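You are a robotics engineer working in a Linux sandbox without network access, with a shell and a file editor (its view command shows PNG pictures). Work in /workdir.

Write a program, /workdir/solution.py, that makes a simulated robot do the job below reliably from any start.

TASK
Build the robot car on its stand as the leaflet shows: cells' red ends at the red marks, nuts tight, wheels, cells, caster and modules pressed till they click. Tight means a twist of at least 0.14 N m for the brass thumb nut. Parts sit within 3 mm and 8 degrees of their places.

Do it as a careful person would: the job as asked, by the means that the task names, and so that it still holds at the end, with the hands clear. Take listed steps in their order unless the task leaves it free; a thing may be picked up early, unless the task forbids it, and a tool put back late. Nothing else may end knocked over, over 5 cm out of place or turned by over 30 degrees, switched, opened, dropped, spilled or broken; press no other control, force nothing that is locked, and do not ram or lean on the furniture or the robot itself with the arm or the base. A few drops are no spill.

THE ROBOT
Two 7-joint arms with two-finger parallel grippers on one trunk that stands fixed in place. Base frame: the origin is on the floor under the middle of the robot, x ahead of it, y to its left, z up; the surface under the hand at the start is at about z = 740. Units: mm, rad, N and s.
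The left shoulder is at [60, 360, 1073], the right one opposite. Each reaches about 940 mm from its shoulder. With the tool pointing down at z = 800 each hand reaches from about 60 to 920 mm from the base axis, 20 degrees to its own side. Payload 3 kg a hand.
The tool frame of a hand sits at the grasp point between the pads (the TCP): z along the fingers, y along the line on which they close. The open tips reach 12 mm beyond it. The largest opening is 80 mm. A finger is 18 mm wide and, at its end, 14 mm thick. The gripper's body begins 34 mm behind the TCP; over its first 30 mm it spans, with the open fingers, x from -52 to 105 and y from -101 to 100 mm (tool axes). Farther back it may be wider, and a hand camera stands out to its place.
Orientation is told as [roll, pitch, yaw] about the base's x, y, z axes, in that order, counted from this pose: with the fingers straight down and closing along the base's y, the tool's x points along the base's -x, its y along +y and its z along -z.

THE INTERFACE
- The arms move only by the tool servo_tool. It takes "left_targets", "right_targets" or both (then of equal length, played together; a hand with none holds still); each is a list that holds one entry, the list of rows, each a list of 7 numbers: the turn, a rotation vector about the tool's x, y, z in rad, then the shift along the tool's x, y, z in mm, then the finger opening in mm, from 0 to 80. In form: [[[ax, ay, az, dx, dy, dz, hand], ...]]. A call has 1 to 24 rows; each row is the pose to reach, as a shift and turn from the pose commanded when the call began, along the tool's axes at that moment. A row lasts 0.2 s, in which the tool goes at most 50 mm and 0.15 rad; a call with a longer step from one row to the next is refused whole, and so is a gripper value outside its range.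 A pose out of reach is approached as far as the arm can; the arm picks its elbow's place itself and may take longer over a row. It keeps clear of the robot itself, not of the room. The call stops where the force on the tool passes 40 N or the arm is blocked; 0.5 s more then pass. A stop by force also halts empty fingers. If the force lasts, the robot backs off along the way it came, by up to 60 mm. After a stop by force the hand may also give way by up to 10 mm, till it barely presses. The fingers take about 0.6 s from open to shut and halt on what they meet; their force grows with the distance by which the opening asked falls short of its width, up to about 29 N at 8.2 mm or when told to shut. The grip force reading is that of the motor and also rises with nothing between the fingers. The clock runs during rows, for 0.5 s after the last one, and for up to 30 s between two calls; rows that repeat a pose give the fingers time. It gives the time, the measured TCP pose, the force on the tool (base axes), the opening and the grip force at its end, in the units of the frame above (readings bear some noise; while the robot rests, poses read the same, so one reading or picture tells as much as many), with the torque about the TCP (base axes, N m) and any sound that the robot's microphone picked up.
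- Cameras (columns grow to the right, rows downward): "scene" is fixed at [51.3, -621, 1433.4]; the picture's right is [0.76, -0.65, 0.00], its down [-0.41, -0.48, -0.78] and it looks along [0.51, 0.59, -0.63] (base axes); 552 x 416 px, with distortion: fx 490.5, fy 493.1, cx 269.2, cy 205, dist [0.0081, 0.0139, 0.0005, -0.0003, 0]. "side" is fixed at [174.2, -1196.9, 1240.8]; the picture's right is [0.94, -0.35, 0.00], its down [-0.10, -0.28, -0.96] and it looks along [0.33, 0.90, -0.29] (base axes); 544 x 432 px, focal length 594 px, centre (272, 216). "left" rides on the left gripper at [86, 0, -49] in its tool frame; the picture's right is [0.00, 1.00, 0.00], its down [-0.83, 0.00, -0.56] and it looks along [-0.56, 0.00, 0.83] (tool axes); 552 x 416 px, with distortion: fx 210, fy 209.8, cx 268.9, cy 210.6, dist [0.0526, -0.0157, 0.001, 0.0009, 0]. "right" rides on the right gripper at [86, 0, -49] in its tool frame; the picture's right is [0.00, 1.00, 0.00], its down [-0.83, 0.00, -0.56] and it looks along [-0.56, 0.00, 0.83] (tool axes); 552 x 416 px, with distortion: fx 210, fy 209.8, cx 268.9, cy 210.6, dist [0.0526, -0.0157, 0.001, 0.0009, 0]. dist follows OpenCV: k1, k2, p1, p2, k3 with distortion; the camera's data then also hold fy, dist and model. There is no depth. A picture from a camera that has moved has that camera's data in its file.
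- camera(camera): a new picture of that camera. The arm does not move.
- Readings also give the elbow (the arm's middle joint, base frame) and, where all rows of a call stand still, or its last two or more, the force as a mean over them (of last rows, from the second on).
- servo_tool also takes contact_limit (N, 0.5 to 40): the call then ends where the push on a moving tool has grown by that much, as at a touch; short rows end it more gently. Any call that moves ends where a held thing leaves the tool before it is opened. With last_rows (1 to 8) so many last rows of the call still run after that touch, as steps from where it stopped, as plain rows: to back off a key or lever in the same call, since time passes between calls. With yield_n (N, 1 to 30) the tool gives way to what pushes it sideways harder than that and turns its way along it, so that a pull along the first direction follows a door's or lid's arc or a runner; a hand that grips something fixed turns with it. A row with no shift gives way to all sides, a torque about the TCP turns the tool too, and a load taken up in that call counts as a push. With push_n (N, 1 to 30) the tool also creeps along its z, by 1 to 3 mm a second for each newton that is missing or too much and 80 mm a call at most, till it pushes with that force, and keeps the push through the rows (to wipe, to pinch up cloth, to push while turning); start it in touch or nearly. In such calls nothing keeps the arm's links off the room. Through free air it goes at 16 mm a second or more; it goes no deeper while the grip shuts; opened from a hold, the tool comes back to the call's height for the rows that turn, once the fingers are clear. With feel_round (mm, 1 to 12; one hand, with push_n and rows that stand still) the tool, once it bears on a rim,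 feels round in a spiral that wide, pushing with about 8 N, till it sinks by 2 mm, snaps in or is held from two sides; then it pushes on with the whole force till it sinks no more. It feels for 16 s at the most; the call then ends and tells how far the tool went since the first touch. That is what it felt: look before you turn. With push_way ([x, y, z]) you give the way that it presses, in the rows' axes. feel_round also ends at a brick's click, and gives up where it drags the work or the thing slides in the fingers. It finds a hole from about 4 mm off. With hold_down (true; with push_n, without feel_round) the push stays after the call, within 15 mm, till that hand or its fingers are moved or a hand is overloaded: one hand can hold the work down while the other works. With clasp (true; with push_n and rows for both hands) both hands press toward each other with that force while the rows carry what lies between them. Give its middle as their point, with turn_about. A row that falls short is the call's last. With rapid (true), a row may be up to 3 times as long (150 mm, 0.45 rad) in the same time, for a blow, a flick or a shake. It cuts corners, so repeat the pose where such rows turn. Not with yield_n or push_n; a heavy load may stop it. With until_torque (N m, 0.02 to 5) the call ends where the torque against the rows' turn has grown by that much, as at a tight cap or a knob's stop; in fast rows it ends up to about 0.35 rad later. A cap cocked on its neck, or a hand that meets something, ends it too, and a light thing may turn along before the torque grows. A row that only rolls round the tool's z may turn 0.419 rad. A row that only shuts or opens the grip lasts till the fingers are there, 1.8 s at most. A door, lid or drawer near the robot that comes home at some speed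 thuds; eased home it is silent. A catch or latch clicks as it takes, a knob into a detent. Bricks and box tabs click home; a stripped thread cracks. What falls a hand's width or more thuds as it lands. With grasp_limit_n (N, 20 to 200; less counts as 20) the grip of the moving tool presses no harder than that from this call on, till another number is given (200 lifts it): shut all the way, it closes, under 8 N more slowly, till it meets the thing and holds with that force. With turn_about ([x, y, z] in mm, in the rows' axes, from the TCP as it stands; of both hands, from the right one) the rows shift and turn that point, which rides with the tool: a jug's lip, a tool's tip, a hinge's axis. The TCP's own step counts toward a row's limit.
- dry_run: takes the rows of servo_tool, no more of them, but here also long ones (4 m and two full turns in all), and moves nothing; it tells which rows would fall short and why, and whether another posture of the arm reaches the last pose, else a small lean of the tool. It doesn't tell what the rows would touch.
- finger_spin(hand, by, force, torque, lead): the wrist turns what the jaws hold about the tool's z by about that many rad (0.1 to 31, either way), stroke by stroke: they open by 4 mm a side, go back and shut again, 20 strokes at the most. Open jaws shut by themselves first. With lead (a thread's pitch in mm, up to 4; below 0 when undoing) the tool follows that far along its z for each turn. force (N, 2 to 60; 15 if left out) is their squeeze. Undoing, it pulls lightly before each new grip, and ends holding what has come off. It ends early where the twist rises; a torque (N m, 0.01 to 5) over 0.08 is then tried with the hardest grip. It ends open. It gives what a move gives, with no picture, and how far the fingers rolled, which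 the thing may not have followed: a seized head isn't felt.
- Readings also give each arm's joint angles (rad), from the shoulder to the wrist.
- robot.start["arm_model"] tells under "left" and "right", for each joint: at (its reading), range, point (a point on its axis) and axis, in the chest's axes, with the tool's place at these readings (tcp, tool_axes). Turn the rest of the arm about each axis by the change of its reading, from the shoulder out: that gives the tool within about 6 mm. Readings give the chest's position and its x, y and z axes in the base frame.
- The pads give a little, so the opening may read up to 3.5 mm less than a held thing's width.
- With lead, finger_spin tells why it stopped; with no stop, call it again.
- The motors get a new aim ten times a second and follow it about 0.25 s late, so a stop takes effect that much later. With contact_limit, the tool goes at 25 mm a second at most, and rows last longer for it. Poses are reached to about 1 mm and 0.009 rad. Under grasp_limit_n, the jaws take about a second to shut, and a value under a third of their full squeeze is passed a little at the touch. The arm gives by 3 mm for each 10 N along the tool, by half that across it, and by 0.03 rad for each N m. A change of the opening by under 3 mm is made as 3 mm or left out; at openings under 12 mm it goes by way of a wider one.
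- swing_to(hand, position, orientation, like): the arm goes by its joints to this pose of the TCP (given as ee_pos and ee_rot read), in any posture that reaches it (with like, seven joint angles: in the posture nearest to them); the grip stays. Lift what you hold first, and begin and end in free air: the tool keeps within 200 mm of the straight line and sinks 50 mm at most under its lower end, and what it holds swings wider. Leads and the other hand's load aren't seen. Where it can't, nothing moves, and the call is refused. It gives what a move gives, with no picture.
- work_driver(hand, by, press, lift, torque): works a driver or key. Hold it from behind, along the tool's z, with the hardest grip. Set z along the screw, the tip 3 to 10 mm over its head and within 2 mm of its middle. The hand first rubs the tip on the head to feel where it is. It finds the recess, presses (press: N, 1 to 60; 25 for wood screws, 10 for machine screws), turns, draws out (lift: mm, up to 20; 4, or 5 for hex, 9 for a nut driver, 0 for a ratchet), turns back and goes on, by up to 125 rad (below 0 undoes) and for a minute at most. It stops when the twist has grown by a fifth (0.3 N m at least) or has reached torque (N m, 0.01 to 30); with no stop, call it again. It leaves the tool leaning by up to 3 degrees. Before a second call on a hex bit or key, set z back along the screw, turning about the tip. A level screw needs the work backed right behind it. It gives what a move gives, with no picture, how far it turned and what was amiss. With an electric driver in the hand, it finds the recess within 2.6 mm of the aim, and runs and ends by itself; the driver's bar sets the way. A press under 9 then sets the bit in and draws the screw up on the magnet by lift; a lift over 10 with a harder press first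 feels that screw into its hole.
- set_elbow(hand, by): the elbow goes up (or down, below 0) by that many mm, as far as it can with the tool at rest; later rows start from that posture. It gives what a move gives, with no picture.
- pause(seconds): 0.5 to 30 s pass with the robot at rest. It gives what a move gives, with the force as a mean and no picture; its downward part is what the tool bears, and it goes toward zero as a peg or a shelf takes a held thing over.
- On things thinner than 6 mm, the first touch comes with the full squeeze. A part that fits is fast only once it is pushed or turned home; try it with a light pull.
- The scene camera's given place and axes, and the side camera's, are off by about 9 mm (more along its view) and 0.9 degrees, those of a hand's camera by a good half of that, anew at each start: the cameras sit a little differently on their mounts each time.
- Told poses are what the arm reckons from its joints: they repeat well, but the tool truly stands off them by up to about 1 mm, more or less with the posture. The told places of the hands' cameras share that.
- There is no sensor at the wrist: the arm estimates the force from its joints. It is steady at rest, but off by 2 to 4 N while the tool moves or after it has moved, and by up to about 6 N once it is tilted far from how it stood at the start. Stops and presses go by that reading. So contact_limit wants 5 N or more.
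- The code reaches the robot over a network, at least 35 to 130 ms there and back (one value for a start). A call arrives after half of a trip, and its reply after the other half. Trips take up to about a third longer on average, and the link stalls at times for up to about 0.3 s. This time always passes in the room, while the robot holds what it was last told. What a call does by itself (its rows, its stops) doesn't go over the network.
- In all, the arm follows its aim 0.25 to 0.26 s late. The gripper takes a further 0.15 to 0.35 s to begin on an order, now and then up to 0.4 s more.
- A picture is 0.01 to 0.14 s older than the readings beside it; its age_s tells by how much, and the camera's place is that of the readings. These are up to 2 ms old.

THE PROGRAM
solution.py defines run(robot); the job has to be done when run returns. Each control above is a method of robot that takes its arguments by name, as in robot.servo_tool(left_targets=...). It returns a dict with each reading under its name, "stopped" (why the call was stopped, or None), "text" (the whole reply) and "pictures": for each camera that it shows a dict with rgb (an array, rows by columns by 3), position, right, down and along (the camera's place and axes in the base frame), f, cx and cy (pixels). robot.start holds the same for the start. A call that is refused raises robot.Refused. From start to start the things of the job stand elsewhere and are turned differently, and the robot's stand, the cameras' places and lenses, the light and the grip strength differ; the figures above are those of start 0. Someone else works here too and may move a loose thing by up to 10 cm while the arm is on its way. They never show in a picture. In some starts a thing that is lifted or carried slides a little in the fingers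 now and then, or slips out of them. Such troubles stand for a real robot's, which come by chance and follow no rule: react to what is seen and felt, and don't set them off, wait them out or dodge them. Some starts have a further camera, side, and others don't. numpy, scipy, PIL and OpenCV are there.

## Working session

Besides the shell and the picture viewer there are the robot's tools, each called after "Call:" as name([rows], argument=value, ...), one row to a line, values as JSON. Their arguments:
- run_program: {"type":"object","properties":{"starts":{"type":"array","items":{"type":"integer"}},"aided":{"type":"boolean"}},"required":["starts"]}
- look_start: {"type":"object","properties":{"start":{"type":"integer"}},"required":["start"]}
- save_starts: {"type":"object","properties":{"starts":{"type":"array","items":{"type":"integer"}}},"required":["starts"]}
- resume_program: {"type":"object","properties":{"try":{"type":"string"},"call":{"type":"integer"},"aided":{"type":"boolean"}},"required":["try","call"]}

Start 0 reads:
t: 0.0
left_ee_pos: [555.6, 207.8, 1038.4]
left_ee_rot: [0.0, 0.0, 0.0]
left_force: [0.0, 0.0, 0.0]
left_moment: [0.0, 0.0, 0.0]
left_finger_gap: 79.9
left_gripper_force: 0.1
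left_joint angles: [0.195, -0.051, 0.101, 2.218, 0.007, 0.974, 0.293]
left_elbow: [122.9, 339.0, 1393.3]
right_ee_pos: [524.4, -171.9, 1078.6]
right_ee_rot: [0.0, 0.0, 0.0]
right_force: [0.0, 0.0, 0.0]
right_moment: [0.0, 0.0, 0.0]
right_finger_gap: 79.9
right_gripper_force: 0.1
right_joint angles: [0.279, -0.143, 0.103, 2.215, 0.017, 1.07, 0.372]
right_elbow: [91.9, -342.0, 1397.0]
chest position: [-0.1, 0.1, 1073.0]
chest axes: [[1.0, 0.0, 0.0], [0.0, 1.0, 0.0], [0.0, 0.0, 1.0]]
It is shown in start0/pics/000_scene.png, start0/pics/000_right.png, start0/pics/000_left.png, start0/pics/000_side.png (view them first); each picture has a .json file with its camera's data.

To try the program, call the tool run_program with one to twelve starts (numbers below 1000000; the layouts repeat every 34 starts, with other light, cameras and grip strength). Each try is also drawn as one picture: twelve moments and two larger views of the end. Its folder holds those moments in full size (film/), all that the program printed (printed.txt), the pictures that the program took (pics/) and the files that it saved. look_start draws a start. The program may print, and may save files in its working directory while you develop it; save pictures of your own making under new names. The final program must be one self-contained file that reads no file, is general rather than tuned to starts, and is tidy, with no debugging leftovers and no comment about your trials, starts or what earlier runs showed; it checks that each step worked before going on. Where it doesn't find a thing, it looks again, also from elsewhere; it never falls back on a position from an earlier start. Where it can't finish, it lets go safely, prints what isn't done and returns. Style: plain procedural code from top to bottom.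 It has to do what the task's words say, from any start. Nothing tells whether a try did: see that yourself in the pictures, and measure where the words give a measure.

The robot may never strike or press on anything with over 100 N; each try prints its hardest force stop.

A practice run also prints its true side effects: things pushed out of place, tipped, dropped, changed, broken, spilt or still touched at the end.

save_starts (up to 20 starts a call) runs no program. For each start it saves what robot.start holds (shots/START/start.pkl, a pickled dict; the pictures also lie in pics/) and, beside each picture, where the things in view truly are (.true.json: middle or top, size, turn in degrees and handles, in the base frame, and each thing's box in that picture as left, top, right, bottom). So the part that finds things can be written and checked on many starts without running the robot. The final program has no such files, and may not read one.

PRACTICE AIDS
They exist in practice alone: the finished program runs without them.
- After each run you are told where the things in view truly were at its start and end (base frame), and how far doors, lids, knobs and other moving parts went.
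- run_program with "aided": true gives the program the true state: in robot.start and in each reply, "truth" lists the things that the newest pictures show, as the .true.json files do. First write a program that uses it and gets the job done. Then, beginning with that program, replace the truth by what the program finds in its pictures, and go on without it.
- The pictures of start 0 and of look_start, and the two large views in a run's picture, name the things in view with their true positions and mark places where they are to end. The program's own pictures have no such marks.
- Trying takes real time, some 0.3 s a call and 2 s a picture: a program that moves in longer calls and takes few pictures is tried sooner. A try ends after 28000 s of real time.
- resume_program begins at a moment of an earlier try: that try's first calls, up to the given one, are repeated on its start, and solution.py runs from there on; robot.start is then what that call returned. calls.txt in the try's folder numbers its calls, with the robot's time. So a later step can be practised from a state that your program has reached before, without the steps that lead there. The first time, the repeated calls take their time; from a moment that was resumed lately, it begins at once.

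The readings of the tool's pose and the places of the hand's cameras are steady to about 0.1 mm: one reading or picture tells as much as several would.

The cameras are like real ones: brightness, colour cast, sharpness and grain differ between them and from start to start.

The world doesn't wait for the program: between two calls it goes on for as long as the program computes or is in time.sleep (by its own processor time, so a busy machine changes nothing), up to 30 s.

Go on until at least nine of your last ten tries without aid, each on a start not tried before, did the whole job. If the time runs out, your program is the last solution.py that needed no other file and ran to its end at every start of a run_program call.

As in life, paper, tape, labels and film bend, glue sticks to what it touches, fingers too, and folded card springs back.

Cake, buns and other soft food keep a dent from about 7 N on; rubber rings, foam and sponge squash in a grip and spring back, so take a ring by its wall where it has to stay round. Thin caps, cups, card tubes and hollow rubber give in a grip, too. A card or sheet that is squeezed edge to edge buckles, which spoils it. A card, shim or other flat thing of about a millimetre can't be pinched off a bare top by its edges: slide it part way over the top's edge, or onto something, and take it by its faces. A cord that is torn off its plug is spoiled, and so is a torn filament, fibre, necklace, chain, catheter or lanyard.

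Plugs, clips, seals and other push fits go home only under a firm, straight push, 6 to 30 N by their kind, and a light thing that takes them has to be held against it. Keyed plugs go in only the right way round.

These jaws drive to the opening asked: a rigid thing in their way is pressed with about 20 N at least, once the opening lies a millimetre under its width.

```bash
cd /workdir; ls -laR . | head -50; nproc; free -g; python3 -V
```

```text
.:
total 16
drwxr-xr-x  4 agent agent 4096 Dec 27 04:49 .
drwxr-xr-x 22 root  root  4096 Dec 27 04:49 ..
drwxr-xr-x  2 agent agent 4096 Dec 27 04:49 pics
drwxr-xr-x  3 agent agent 4096 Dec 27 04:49 start0

./pics:
total 8
drwxr-xr-x 2 agent agent 4096 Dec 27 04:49 .
drwxr-xr-x 4 agent agent 4096 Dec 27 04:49 ..

./start0:
total 12
drwxr-xr-x 3 agent agent 4096 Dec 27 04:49 .
drwxr-xr-x 4 agent agent 4096 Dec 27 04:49 ..
drwxr-xr-x 2 agent agent 4096 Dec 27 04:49 pics

./start0/pics:
total 1344
drwxr-xr-x 2 agent agent   4096 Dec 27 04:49 .
drwxr-xr-x 3 agent agent   4096 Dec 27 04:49 ..
-rw-r--r-- 1 agent agent    271 Jan  1  1970 000_left.json
-rw-r--r-- 1 agent agent 325033 Jan  1  1970 000_left.png
-rw-r--r-- 1 agent agent    272 Jan  1  1970 000_right.json
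-rw-r--r-- 1 agent agent 351202 Jan  1  1970 000_right.png
-rw-r--r-- 1 agent agent    274 Jan  1  1970 000_scene.json
-rw-r--r-- 1 agent agent 300804 Jan  1  1970 000_scene.png
-rw-r--r-- 1 agent agent    197 Jan  1  1970 000_side.json
-rw-r--r-- 1 agent agent 367391 Jan  1  1970 000_side.png
2
               total        used        free      shared  buff/cache   available
Mem:               3           0           3           0           0           3
Swap:              0           0           0
Python 3.13.15
```

View /workdir/start0/pics/000_scene.png

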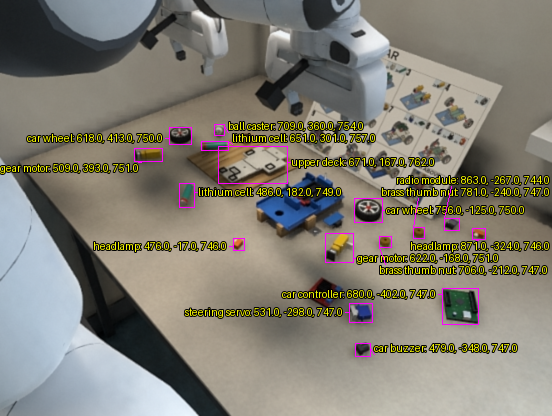

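View /workdir/start0/pics/000_right.png

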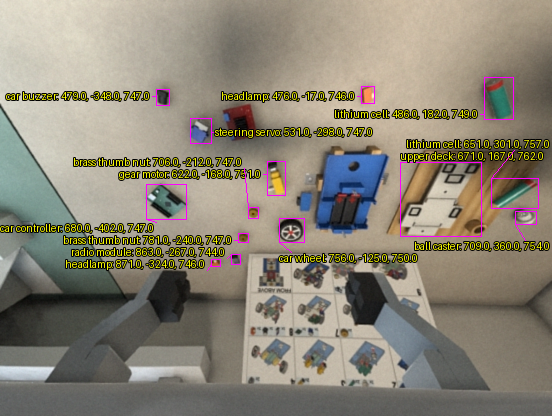

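View /workdir/start0/pics/000_left.png

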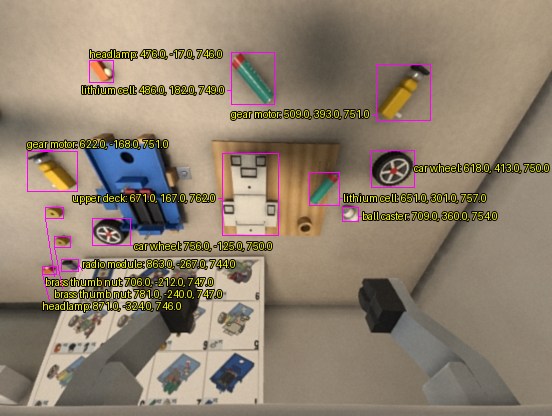

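View /workdir/start0/pics/000_side.png

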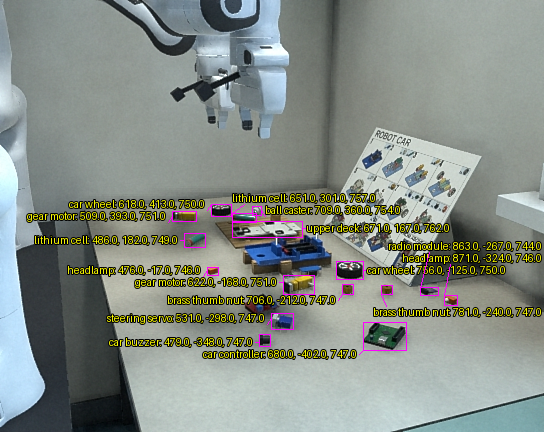

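Call:
save_starts(starts=[0,1,2,3,4,5,6,7,8,9,10,11,12,13,14,15,16,17,18,19])

```text
shots/0: start.pkl, pics/000_scene.true.json, pics/000_right.true.json, pics/000_left.true.json, pics/000_side.true.json
shots/1: start.pkl, pics/000_scene.true.json, pics/000_right.true.json, pics/000_left.true.json, pics/000_side.true.json
shots/2: start.pkl, pics/000_scene.true.json, pics/000_right.true.json, pics/000_left.true.json, pics/000_side.true.json
shots/3: start.pkl, pics/000_scene.true.json, pics/000_right.true.json, pics/000_left.true.json, pics/000_side.true.json
shots/4: start.pkl, pics/000_scene.true.json, pics/000_right.true.json, pics/000_left.true.json, pics/000_side.true.json
shots/5: start.pkl, pics/000_scene.true.json, pics/000_right.true.json, pics/000_left.true.json, pics/000_side.true.json
shots/6: start.pkl, pics/000_scene.true.json, pics/000_right.true.json, pics/000_left.true.json, pics/000_side.true.json
shots/7: start.pkl, pics/000_scene.true.json, pics/000_right.true.json, pics/000_left.true.json, pics/000_side.true.json
shots/8: start.pkl, pics/000_scene.true.json, pics/000_right.true.json, pics/000_left.true.json, pics/000_side.true.json
shots/9: start.pkl, pics/000_scene.true.json, pics/000_right.true.json, pics/000_left.true.json, pics/000_side.true.json
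shots/10: start.pkl, pics/000_scene.true.json, pics/000_right.true.json, pics/000_left.true.json, pics/000_side.true.json
shots/11: start.pkl, pics/000_scene.true.json, pics/000_right.true.json, pics/000_left.true.json, pics/000_side.true.json
shots/12: start.pkl, pics/000_scene.true.json, pics/000_right.true.json, pics/000_left.true.json, pics/000_side.true.json
shots/13: start.pkl, pics/000_scene.true.json, pics/000_right.true.json, pics/000_left.true.json, pics/000_side.true.json
shots/14: start.pkl, pics/000_scene.true.json, pics/000_right.true.json, pics/000_left.true.json, pics/000_side.true.json
shots/15: start.pkl, pics/000_scene.true.json, pics/000_right.true.json, pics/000_left.true.json, pics/000_side.true.json
shots/16: start.pkl, pics/000_scene.true.json, pics/000_right.true.json, pics/000_left.true.json, pics/000_side.true.json
shots/17: start.pkl, pics/000_scene.true.json, pics/000_right.true.json, pics/000_left.true.json, pics/000_side.true.json
shots/18: start.pkl, pics/000_scene.true.json, pics/000_right.true.json, pics/000_left.true.json, pics/000_side.true.json
shots/19: start.pkl, pics/000_scene.true.json, pics/000_right.true.json, pics/000_left.true.json, pics/000_side.true.json
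```

```bash
cd /workdir; cat start0/pics/*.json; ls shots | head -30; ls -R shots/0; python3 -c "import cv2, scipy, numpy, PIL; print(cv2.__version__, scipy.__version__, numpy.__version__, PIL.__version__)"; pip list 2>/dev/null; which gcc g++ cc clang
```

```text
{"position": [470.2, 208.9, 1087.3], "right": [0.0003, 1.0, -0.0014], "down": [0.8269, 0.0006, 0.5625], "along": [0.5625, -0.0013, -0.8269], "f": 210.0, "cx": 268.9, "cy": 210.6, "fy": 209.8, "dist": [0.0526, -0.0157, 0.001, 0.0009, 0], "model": "radial", "age_s": 0.105}{"position": [438.8, -171.1, 1126.9], "right": [0.0004, 1.0, -0.0012], "down": [0.8266, 0.0004, 0.5628], "along": [0.5628, -0.0012, -0.8266], "f": 210.0, "cx": 268.9, "cy": 210.6, "fy": 209.8, "dist": [0.0526, -0.0157, 0.001, 0.0009, 0], "model": "radial", "age_s": 0.112}{"position": [51.3, -621.0, 1433.4], "right": [0.7584, -0.6518, 0.0], "down": [-0.4089, -0.4758, -0.7787], "along": [0.5075, 0.5906, -0.6274], "f": 490.5, "cx": 269.2, "cy": 205.0, "fy": 493.1, "dist": [0.0081, 0.0139, 0.0005, -0.0003, 0], "model": "radial", "age_s": 0.119}{"position": [174.2, -1196.9, 1240.8], "right": [0.9377, -0.3476, 0.0], "down": [-0.1023, -0.276, -0.9557], "along": [0.3322, 0.8961, -0.2944], "f": 593.5, "cx": 272.0, "cy": 216.0, "age_s": 0.119}0
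1
10
11
12
13
14
15
16
17
18
19
2
3
4
5
6
7
8
9
shots/0:
pics
start.pkl

shots/0/pics:
000_left.json
000_left.png
000_left.true.json
000_right.json
000_right.png
000_right.true.json
000_scene.json
000_scene.png
000_scene.true.json
000_side.json
000_side.png
000_side.true.json
4.12.0 1.16.1 2.3.5 12.3.0which: no gcc in (/usr/local/sbin:/usr/local/bin:/usr/sbin:/usr/bin:/sbin:/bin)
which: no g++ in (/usr/local/sbin:/usr/local/bin:/usr/sbin:/usr/bin:/sbin:/bin)
which: no cc in (/usr/local/sbin:/usr/local/bin:/usr/sbin:/usr/bin:/sbin:/bin)
which: no clang in (/usr/local/sbin:/usr/local/bin:/usr/sbin:/usr/bin:/sbin:/bin)
```

```bash
cd /workdir; cat shots/0/pics/000_scene.true.json; echo; cat shots/0/pics/000_right.true.json; echo; python3 -c "
import pickle
d=pickle.load(open('shots/0/start.pkl','rb'))
for k,v in d.items():
    if k=='pictures':
        for c,p in v.items():
            print(c,{a:(b if a!='rgb' else b.shape) for a,b in p.items()})
    else: print(k,v)
"
```

```text
{"time_s": 0.0, "things": [{"name": "gear motor", "centre": [509.0, 393.0, 751.0], "size": [64.0, 22.0, 33.0], "yaw": -29.0, "tilt": 90, "foot_top_z": [740.0, 762.0], "box": [134, 148, 162, 161]}, {"name": "gear motor", "centre": [622.0, -168.0, 751.0], "size": [64.0, 22.0, 33.0], "yaw": 16.0, "tilt": 90, "foot_top_z": [740.0, 762.0], "box": [325, 233, 353, 262]}, {"name": "upper deck", "centre": [671.0, 167.0, 762.0], "size": [104.0, 170.0, 9.0], "yaw": -92.0, "tilt": 0, "foot_top_z": [758.0, 767.0], "box": [218, 146, 287, 183]}, {"name": "lithium cell", "centre": [651.0, 301.0, 757.0], "size": [18.0, 65.0, 18.0], "yaw": -120.0, "tilt": 18, "foot_top_z": [744.0, 770.0], "box": [201, 141, 228, 150]}, {"name": "lithium cell", "centre": [486.0, 182.0, 749.0], "size": [18.0, 65.0, 18.0], "yaw": -47.0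, "tilt": 0, "foot_top_z": [740.0, 758.0], "box": [179, 183, 194, 207]}, {"name": "ball caster", "centre": [709.0, 360.0, 754.0], "size": [28.0, 28.0, 35.0], "yaw": -132.0, "tilt": 90, "foot_top_z": [740.0, 768.0], "box": [214, 124, 224, 135]}, {"name": "car wheel", "centre": [618.0, 413.0, 750.0], "size": [58.0, 58.0, 20.0], "yaw": -81.0, "tilt": 0, "foot_top_z": [740.0, 760.0], "box": [169, 127, 191, 144]}, {"name": "car wheel", "centre": [756.0, -125.0, 750.0], "size": [58.0, 58.0, 20.0], "yaw": 114.0, "tilt": 0, "foot_top_z": [740.0, 760.0], "box": [354, 198, 382, 222]}, {"name": "brass thumb nut", "centre": [706.0, -212.0, 747.0], "size": [21.0, 21.0, 14.0], "yaw": -146.0, "tilt": 0, "foot_top_z": [740.0, 754.0], "box": [379, 236, 391, 247]}, {"name": "brass thumb nut", "centre": [781.0, -240.0, 747.0], "size": [21.0, 21.0, 14.0], "yaw": -72.0, "tilt": 0, "foot_top_z": [740.0, 754.0], "box": [413, 227, 424, 238]}, {"name": "car controller", "centre": [680.0, -402.0, 747.0], "size": [53.0, 67.0, 15.0], "yaw": 130.0, "tilt": 0, "foot_top_z": [740.0, 755.0], "box": [442, 288, 478, 324]}, {"name": "steering servo", "centre": [531.0, -298.0, 747.0], "size": [31.0, 17.0, 34.0], "yaw": -123.0, "tilt": 85, "foot_top_z": [738.0, 757.0], "box": [349, 303, 372, 322]}, {"name": "headlamp", "centre": [476.0, -17.0, 746.0], "size": [12.0, 18.0, 21.0], "yaw": 101.0, "tilt": 90, "foot_top_z": [740.0, 752.0], "box": [233, 238, 244, 250]}, {"name": "headlamp", "centre": [871.0, -324.0, 746.0], "size": [12.0, 18.0, 21.0], "yaw": -173.0, "tilt": 90, "foot_top_z": [740.0, 752.0], "box": [472, 228, 485, 239]}, {"name": "car buzzer", "centre": [479.0, -348.0, 747.0], "size": [14.0, 14.0, 19.0], "yaw": -18.0, "tilt": 90, "foot_top_z": [740.0, 754.0], "box": [355, 343, 370, 356]}, {"name":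 "radio module", "centre": [863.0, -267.0, 744.0], "size": [10.0, 18.0, 33.0], "yaw": 8.0, "tilt": 95, "foot_top_z": [738.0, 751.0], "box": [444, 218, 459, 230]}]}
{"time_s": 0.0, "things": [{"name": "gear motor", "centre": [509.0, 393.0, 751.0], "size": [64.0, 22.0, 33.0], "yaw": -29.0, "tilt": 90, "foot_top_z": [740.0, 762.0]}, {"name": "gear motor", "centre": [622.0, -168.0, 751.0], "size": [64.0, 22.0, 33.0], "yaw": 16.0, "tilt": 90, "foot_top_z": [740.0, 762.0], "box": [267, 161, 285, 195]}, {"name": "upper deck", "centre": [671.0, 167.0, 762.0], "size": [104.0, 170.0, 9.0], "yaw": -92.0, "tilt": 0, "foot_top_z": [758.0, 767.0], "box": [400, 162, 481, 236]}, {"name": "lithium cell", "centre": [651.0, 301.0, 757.0], "size": [18.0, 65.0, 18.0], "yaw": -120.0, "tilt": 18, "foot_top_z": [744.0, 770.0], "box": [491, 178, 538, 208]}, {"name": "lithium cell", "centre": [486.0, 182.0, 749.0], "size": [18.0, 65.0, 18.0], "yaw": -47.0, "tilt": 0, "foot_top_z": [740.0, 758.0], "box": [484, 77, 513, 119]}, {"name": "ball caster", "centre": [709.0, 360.0, 754.0], "size": [28.0, 28.0, 35.0], "yaw": -132.0, "tilt": 90, "foot_top_z": [740.0, 768.0], "box": [515, 211, 536, 224]}, {"name": "car wheel", "centre": [618.0, 413.0, 750.0], "size": [58.0, 58.0, 20.0], "yaw": -81.0, "tilt": 0, "foot_top_z": [740.0, 760.0]}, {"name": "car wheel", "centre": [756.0, -125.0, 750.0], "size": [58.0, 58.0, 20.0], "yaw": 114.0, "tilt": 0, "foot_top_z": [740.0, 760.0], "box": [279, 218, 304, 242]}, {"name": "brass thumb nut", "centre": [706.0, -212.0, 747.0], "size": [21.0, 21.0, 14.0], "yaw": -146.0, "tilt": 0, "foot_top_z": [740.0, 754.0], "box": [248, 207, 258, 218]}, {"name": "brass thumb nut", "centre": [781.0, -240.0, 747.0], "size": [21.0, 21.0, 14.0], "yaw": -72.0, "tilt": 0, "foot_top_z": [740.0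, 754.0], "box": [238, 233, 248, 242]}, {"name": "car controller", "centre": [680.0, -402.0, 747.0], "size": [53.0, 67.0, 15.0], "yaw": 130.0, "tilt": 0, "foot_top_z": [740.0, 755.0], "box": [146, 184, 186, 219]}, {"name": "steering servo", "centre": [531.0, -298.0, 747.0], "size": [31.0, 17.0, 34.0], "yaw": -123.0, "tilt": 85, "foot_top_z": [738.0, 757.0], "box": [190, 118, 211, 143]}, {"name": "headlamp", "centre": [476.0, -17.0, 746.0], "size": [12.0, 18.0, 21.0], "yaw": 101.0, "tilt": 90, "foot_top_z": [740.0, 752.0], "box": [361, 86, 374, 103]}, {"name": "headlamp", "centre": [871.0, -324.0, 746.0], "size": [12.0, 18.0, 21.0], "yaw": -173.0, "tilt": 90, "foot_top_z": [740.0, 752.0], "box": [211, 259, 220, 266]}, {"name": "car buzzer", "centre": [479.0, -348.0, 747.0], "size": [14.0, 14.0, 19.0], "yaw": -18.0, "tilt": 90, "foot_top_z": [740.0, 754.0], "box": [156, 89, 169, 105]}, {"name": "radio module", "centre": [863.0, -267.0, 744.0], "size": [10.0, 18.0, 33.0], "yaw": 8.0, "tilt": 95, "foot_top_z": [738.0, 751.0], "box": [231, 254, 240, 264]}]}
stopped None
text t: 0.0
left_ee_pos: [555.6, 207.8, 1038.4]
left_ee_rot: [0.0, 0.0, 0.0]
left_force: [0.0, 0.0, 0.0]
left_moment: [0.0, 0.0, 0.0]
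left_finger_gap: 79.9
left_gripper_force: 0.1
left_joint angles: [0.195, -0.051, 0.101, 2.218, 0.007, 0.974, 0.293]
left_elbow: [122.9, 339.0, 1393.3]
right_ee_pos: [524.4, -171.9, 1078.6]
right_ee_rot: [0.0, 0.0, 0.0]
right_force: [0.0, 0.0, 0.0]
right_moment: [0.0, 0.0, 0.0]
right_finger_gap: 79.9
right_gripper_force: 0.1
right_joint angles: [0.279, -0.143, 0.103, 2.215, 0.017, 1.07, 0.372]
right_elbow: [91.9, -342.0, 1397.0]
chest position: [-0.1, 0.1, 1073.0]
chest axes: [[1.0, 0.0, 0.0], [0.0, 1.0, 0.0], [0.0, 0.0, 1.0]]
t 0.0
left_ee_pos [555.6, 207.8, 1038.4]
left_ee_rot [0.0, 0.0, 0.0]
left_force [0.0, 0.0, 0.0]
left_moment [0.0, 0.0, 0.0]
left_finger_gap 79.9
left_gripper_force 0.1
left_joint angles [0.195, -0.051, 0.101, 2.218, 0.007, 0.974, 0.293]
left_elbow [122.9, 339.0, 1393.3]
right_ee_pos [524.4, -171.9, 1078.6]
right_ee_rot [0.0, 0.0, 0.0]
right_force [0.0, 0.0, 0.0]
right_moment [0.0, 0.0, 0.0]
right_finger_gap 79.9
right_gripper_force 0.1
right_joint angles [0.279, -0.143, 0.103, 2.215, 0.017, 1.07, 0.372]
right_elbow [91.9, -342.0, 1397.0]
chest position [-0.1, 0.1, 1073.0]
chest axes [[1.0, 0.0, 0.0], [0.0, 1.0, 0.0], [0.0, 0.0, 1.0]]
scene {'position': array([  51.3, -621. , 1433.4]), 'right': array([ 0.7584, -0.6518,  0.    ]), 'down': array([-0.4089, -0.4758, -0.7787]), 'along': array([ 0.5075,  0.5906, -0.6274]), 'f': 490.5, 'cx': 269.2, 'cy': 205.0, 'fy': 493.1, 'dist': array([ 0.0081,  0.0139,  0.0005, -0.0003,  0.    ]), 'model': 'radial', 'age_s': 0.119, 'rgb': (416, 552, 3)}
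right {'position': array([ 438.8, -171.1, 1126.9]), 'right': array([ 4.0e-04,  1.0e+00, -1.2e-03]), 'down': array([8.266e-01, 4.000e-04, 5.628e-01]), 'along': array([ 0.5628, -0.0012, -0.8266]), 'f': 210.0, 'cx': 268.9, 'cy': 210.6, 'fy': 209.8, 'dist': array([ 0.0526, -0.0157,  0.001 ,  0.0009,  0.    ]), 'model': 'radial', 'age_s': 0.112, 'rgb': (416, 552, 3)}
left {'position': array([ 470.2,  208.9, 1087.3]), 'right': array([ 3.0e-04,  1.0e+00, -1.4e-03]), 'down': array([8.269e-01, 6.000e-04, 5.625e-01]), 'along': array([ 0.5625, -0.0013, -0.8269]), 'f': 210.0, 'cx': 268.9, 'cy': 210.6, 'fy': 209.8, 'dist': array([ 0.0526, -0.0157,  0.001 ,  0.0009,  0.    ]), 'model': 'radial', 'age_s': 0.105, 'rgb': (416, 552, 3)}
side {'position': array([  174.2, -1196.9,  1240.8]), 'right': array([ 0.9377, -0.3476,  0.    ]), 'down': array([-0.1023, -0.276 , -0.9557]), 'along': array([ 0.3322,  0.8961, -0.2944]), 'f': 593.5, 'cx': 272.0, 'cy': 216.0, 'age_s': 0.119, 'rgb': (432, 544, 3)}
arm_model {'left': {'at': [0.19495, -0.05061, 0.10193, 2.21744, 0.00628, 0.97459, 0.29287], 'range': [[-2.86234, 2.86234], [-1.72788, 1.72788], [-2.86234, 2.86234], [0.10472, 3.03687], [-2.86234, 2.86234], [-0.57596, 3.12414], [-3.64774, 2.07694]], 'point': [[60.0, 360.0, 0.0], [60.0, 360.0, 0.0], [44.3, 363.1, 315.6], [123.1, 339.0, 319.7], [471.5, 233.2, 172.3], [471.5, 233.2, 172.3], [555.7, 207.8, 65.3]], 'axis': [[0.0, 0.0, -1.0], [0.1937, 0.9811, 0.0], [0.0496, -0.0098, -0.9987], [0.2924, 0.9563, 0.0051], [-0.7921, 0.2392, 0.5616], [0.289, 0.9573, -0.0001], [0.0003, 0.0, 1.0]], 'slides': [False, False, False, False, False, False, False], 'tcp': [555.7, 207.8, -34.7], 'tool_axes': [[-1.0, 0.0003, 0.0003], [0.0003, 1.0, 0.0], [-0.0003, 0.0, -1.0]]}, 'right': {'at': [0.27855, -0.14347, 0.10263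, 2.21412, 0.01693, 1.07024, 0.37228], 'range': [[-2.86234, 2.86234], [-1.72788, 1.72788], [-2.86234, 2.86234], [0.10472, 3.03687], [-2.86234, 2.86234], [-0.57596, 3.12414], [-3.64774, 2.07694]], 'point': [[60.0, -360.0, 0.0], [60.0, -360.0, 0.0], [16.5, -372.4, 312.7], [92.3, -342.0, 324.5], [442.5, -203.8, 212.6], [442.5, -203.8, 212.6], [524.5, -171.8, 105.6]], 'axis': [[0.0, 0.0, 1.0], [-0.2749, 0.9615, 0.0], [-0.1375, -0.0393, 0.9897], [-0.371, 0.9285, -0.0147], [0.8174, 0.319, -0.4798], [-0.3635, 0.9316, 0.0002], [0.0001, 0.0002, -1.0]], 'slides': [False, False, False, False, False, False, False], 'tcp': [524.5, -171.8, 5.6], 'tool_axes': [[-1.0, 0.0003, -0.0001], [0.0003, 1.0, 0.0002], [0.0001, 0.0002, -1.0]]}}
```

Call:
save_starts(starts=[20,21,22,23,24,25,26,27,28,29,30,31,32,33])

```text
shots/20: start.pkl, pics/000_scene.true.json, pics/000_right.true.json, pics/000_left.true.json, pics/000_side.true.json
shots/21: start.pkl, pics/000_scene.true.json, pics/000_right.true.json, pics/000_left.true.json, pics/000_side.true.json
shots/22: start.pkl, pics/000_scene.true.json, pics/000_right.true.json, pics/000_left.true.json, pics/000_side.true.json
shots/23: start.pkl, pics/000_scene.true.json, pics/000_right.true.json, pics/000_left.true.json, pics/000_side.true.json
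shots/24: start.pkl, pics/000_scene.true.json, pics/000_right.true.json, pics/000_left.true.json, pics/000_side.true.json
shots/25: start.pkl, pics/000_scene.true.json, pics/000_right.true.json, pics/000_left.true.json, pics/000_side.true.json
shots/26: start.pkl, pics/000_scene.true.json, pics/000_right.true.json, pics/000_left.true.json, pics/000_side.true.json
shots/27: start.pkl, pics/000_scene.true.json, pics/000_right.true.json, pics/000_left.true.json, pics/000_side.true.json
shots/28: start.pkl, pics/000_scene.true.json, pics/000_right.true.json, pics/000_left.true.json, pics/000_side.true.json
shots/29: start.pkl, pics/000_scene.true.json, pics/000_right.true.json, pics/000_left.true.json, pics/000_side.true.json
shots/30: start.pkl, pics/000_scene.true.json, pics/000_right.true.json, pics/000_left.true.json, pics/000_side.true.json
shots/31: start.pkl, pics/000_scene.true.json, pics/000_right.true.json, pics/000_left.true.json, pics/000_side.true.json
shots/32: start.pkl, pics/000_scene.true.json, pics/000_right.true.json, pics/000_left.true.json, pics/000_side.true.json
shots/33: start.pkl, pics/000_scene.true.json, pics/000_right.true.json, pics/000_left.true.json, pics/000_side.true.json
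```

```bash
cd /workdir; mkdir -p v; python3 -c "
import cv2,numpy as np
for s in (0,1):
    ims=[cv2.imread(f'shots/{s}/pics/000_{c}.png') for c in ('scene','right','left','side')]
    ims=[cv2.resize(i,(1104,832),interpolation=cv2.INTER_CUBIC) for i in ims]
    cv2.imwrite(f'v/s{s}.png',np.vstack([np.hstack(ims[:2]),np.hstack(ims[2:])]))
ims=[cv2.imread(f'shots/{s}/pics/000_scene.png') for s in range(1,13)]
cv2.imwrite('v/scenes.png',np.vstack([np.hstack(ims[i*4:i*4+4]) for i in range(3)]))
"
```

```text
(no output)
```

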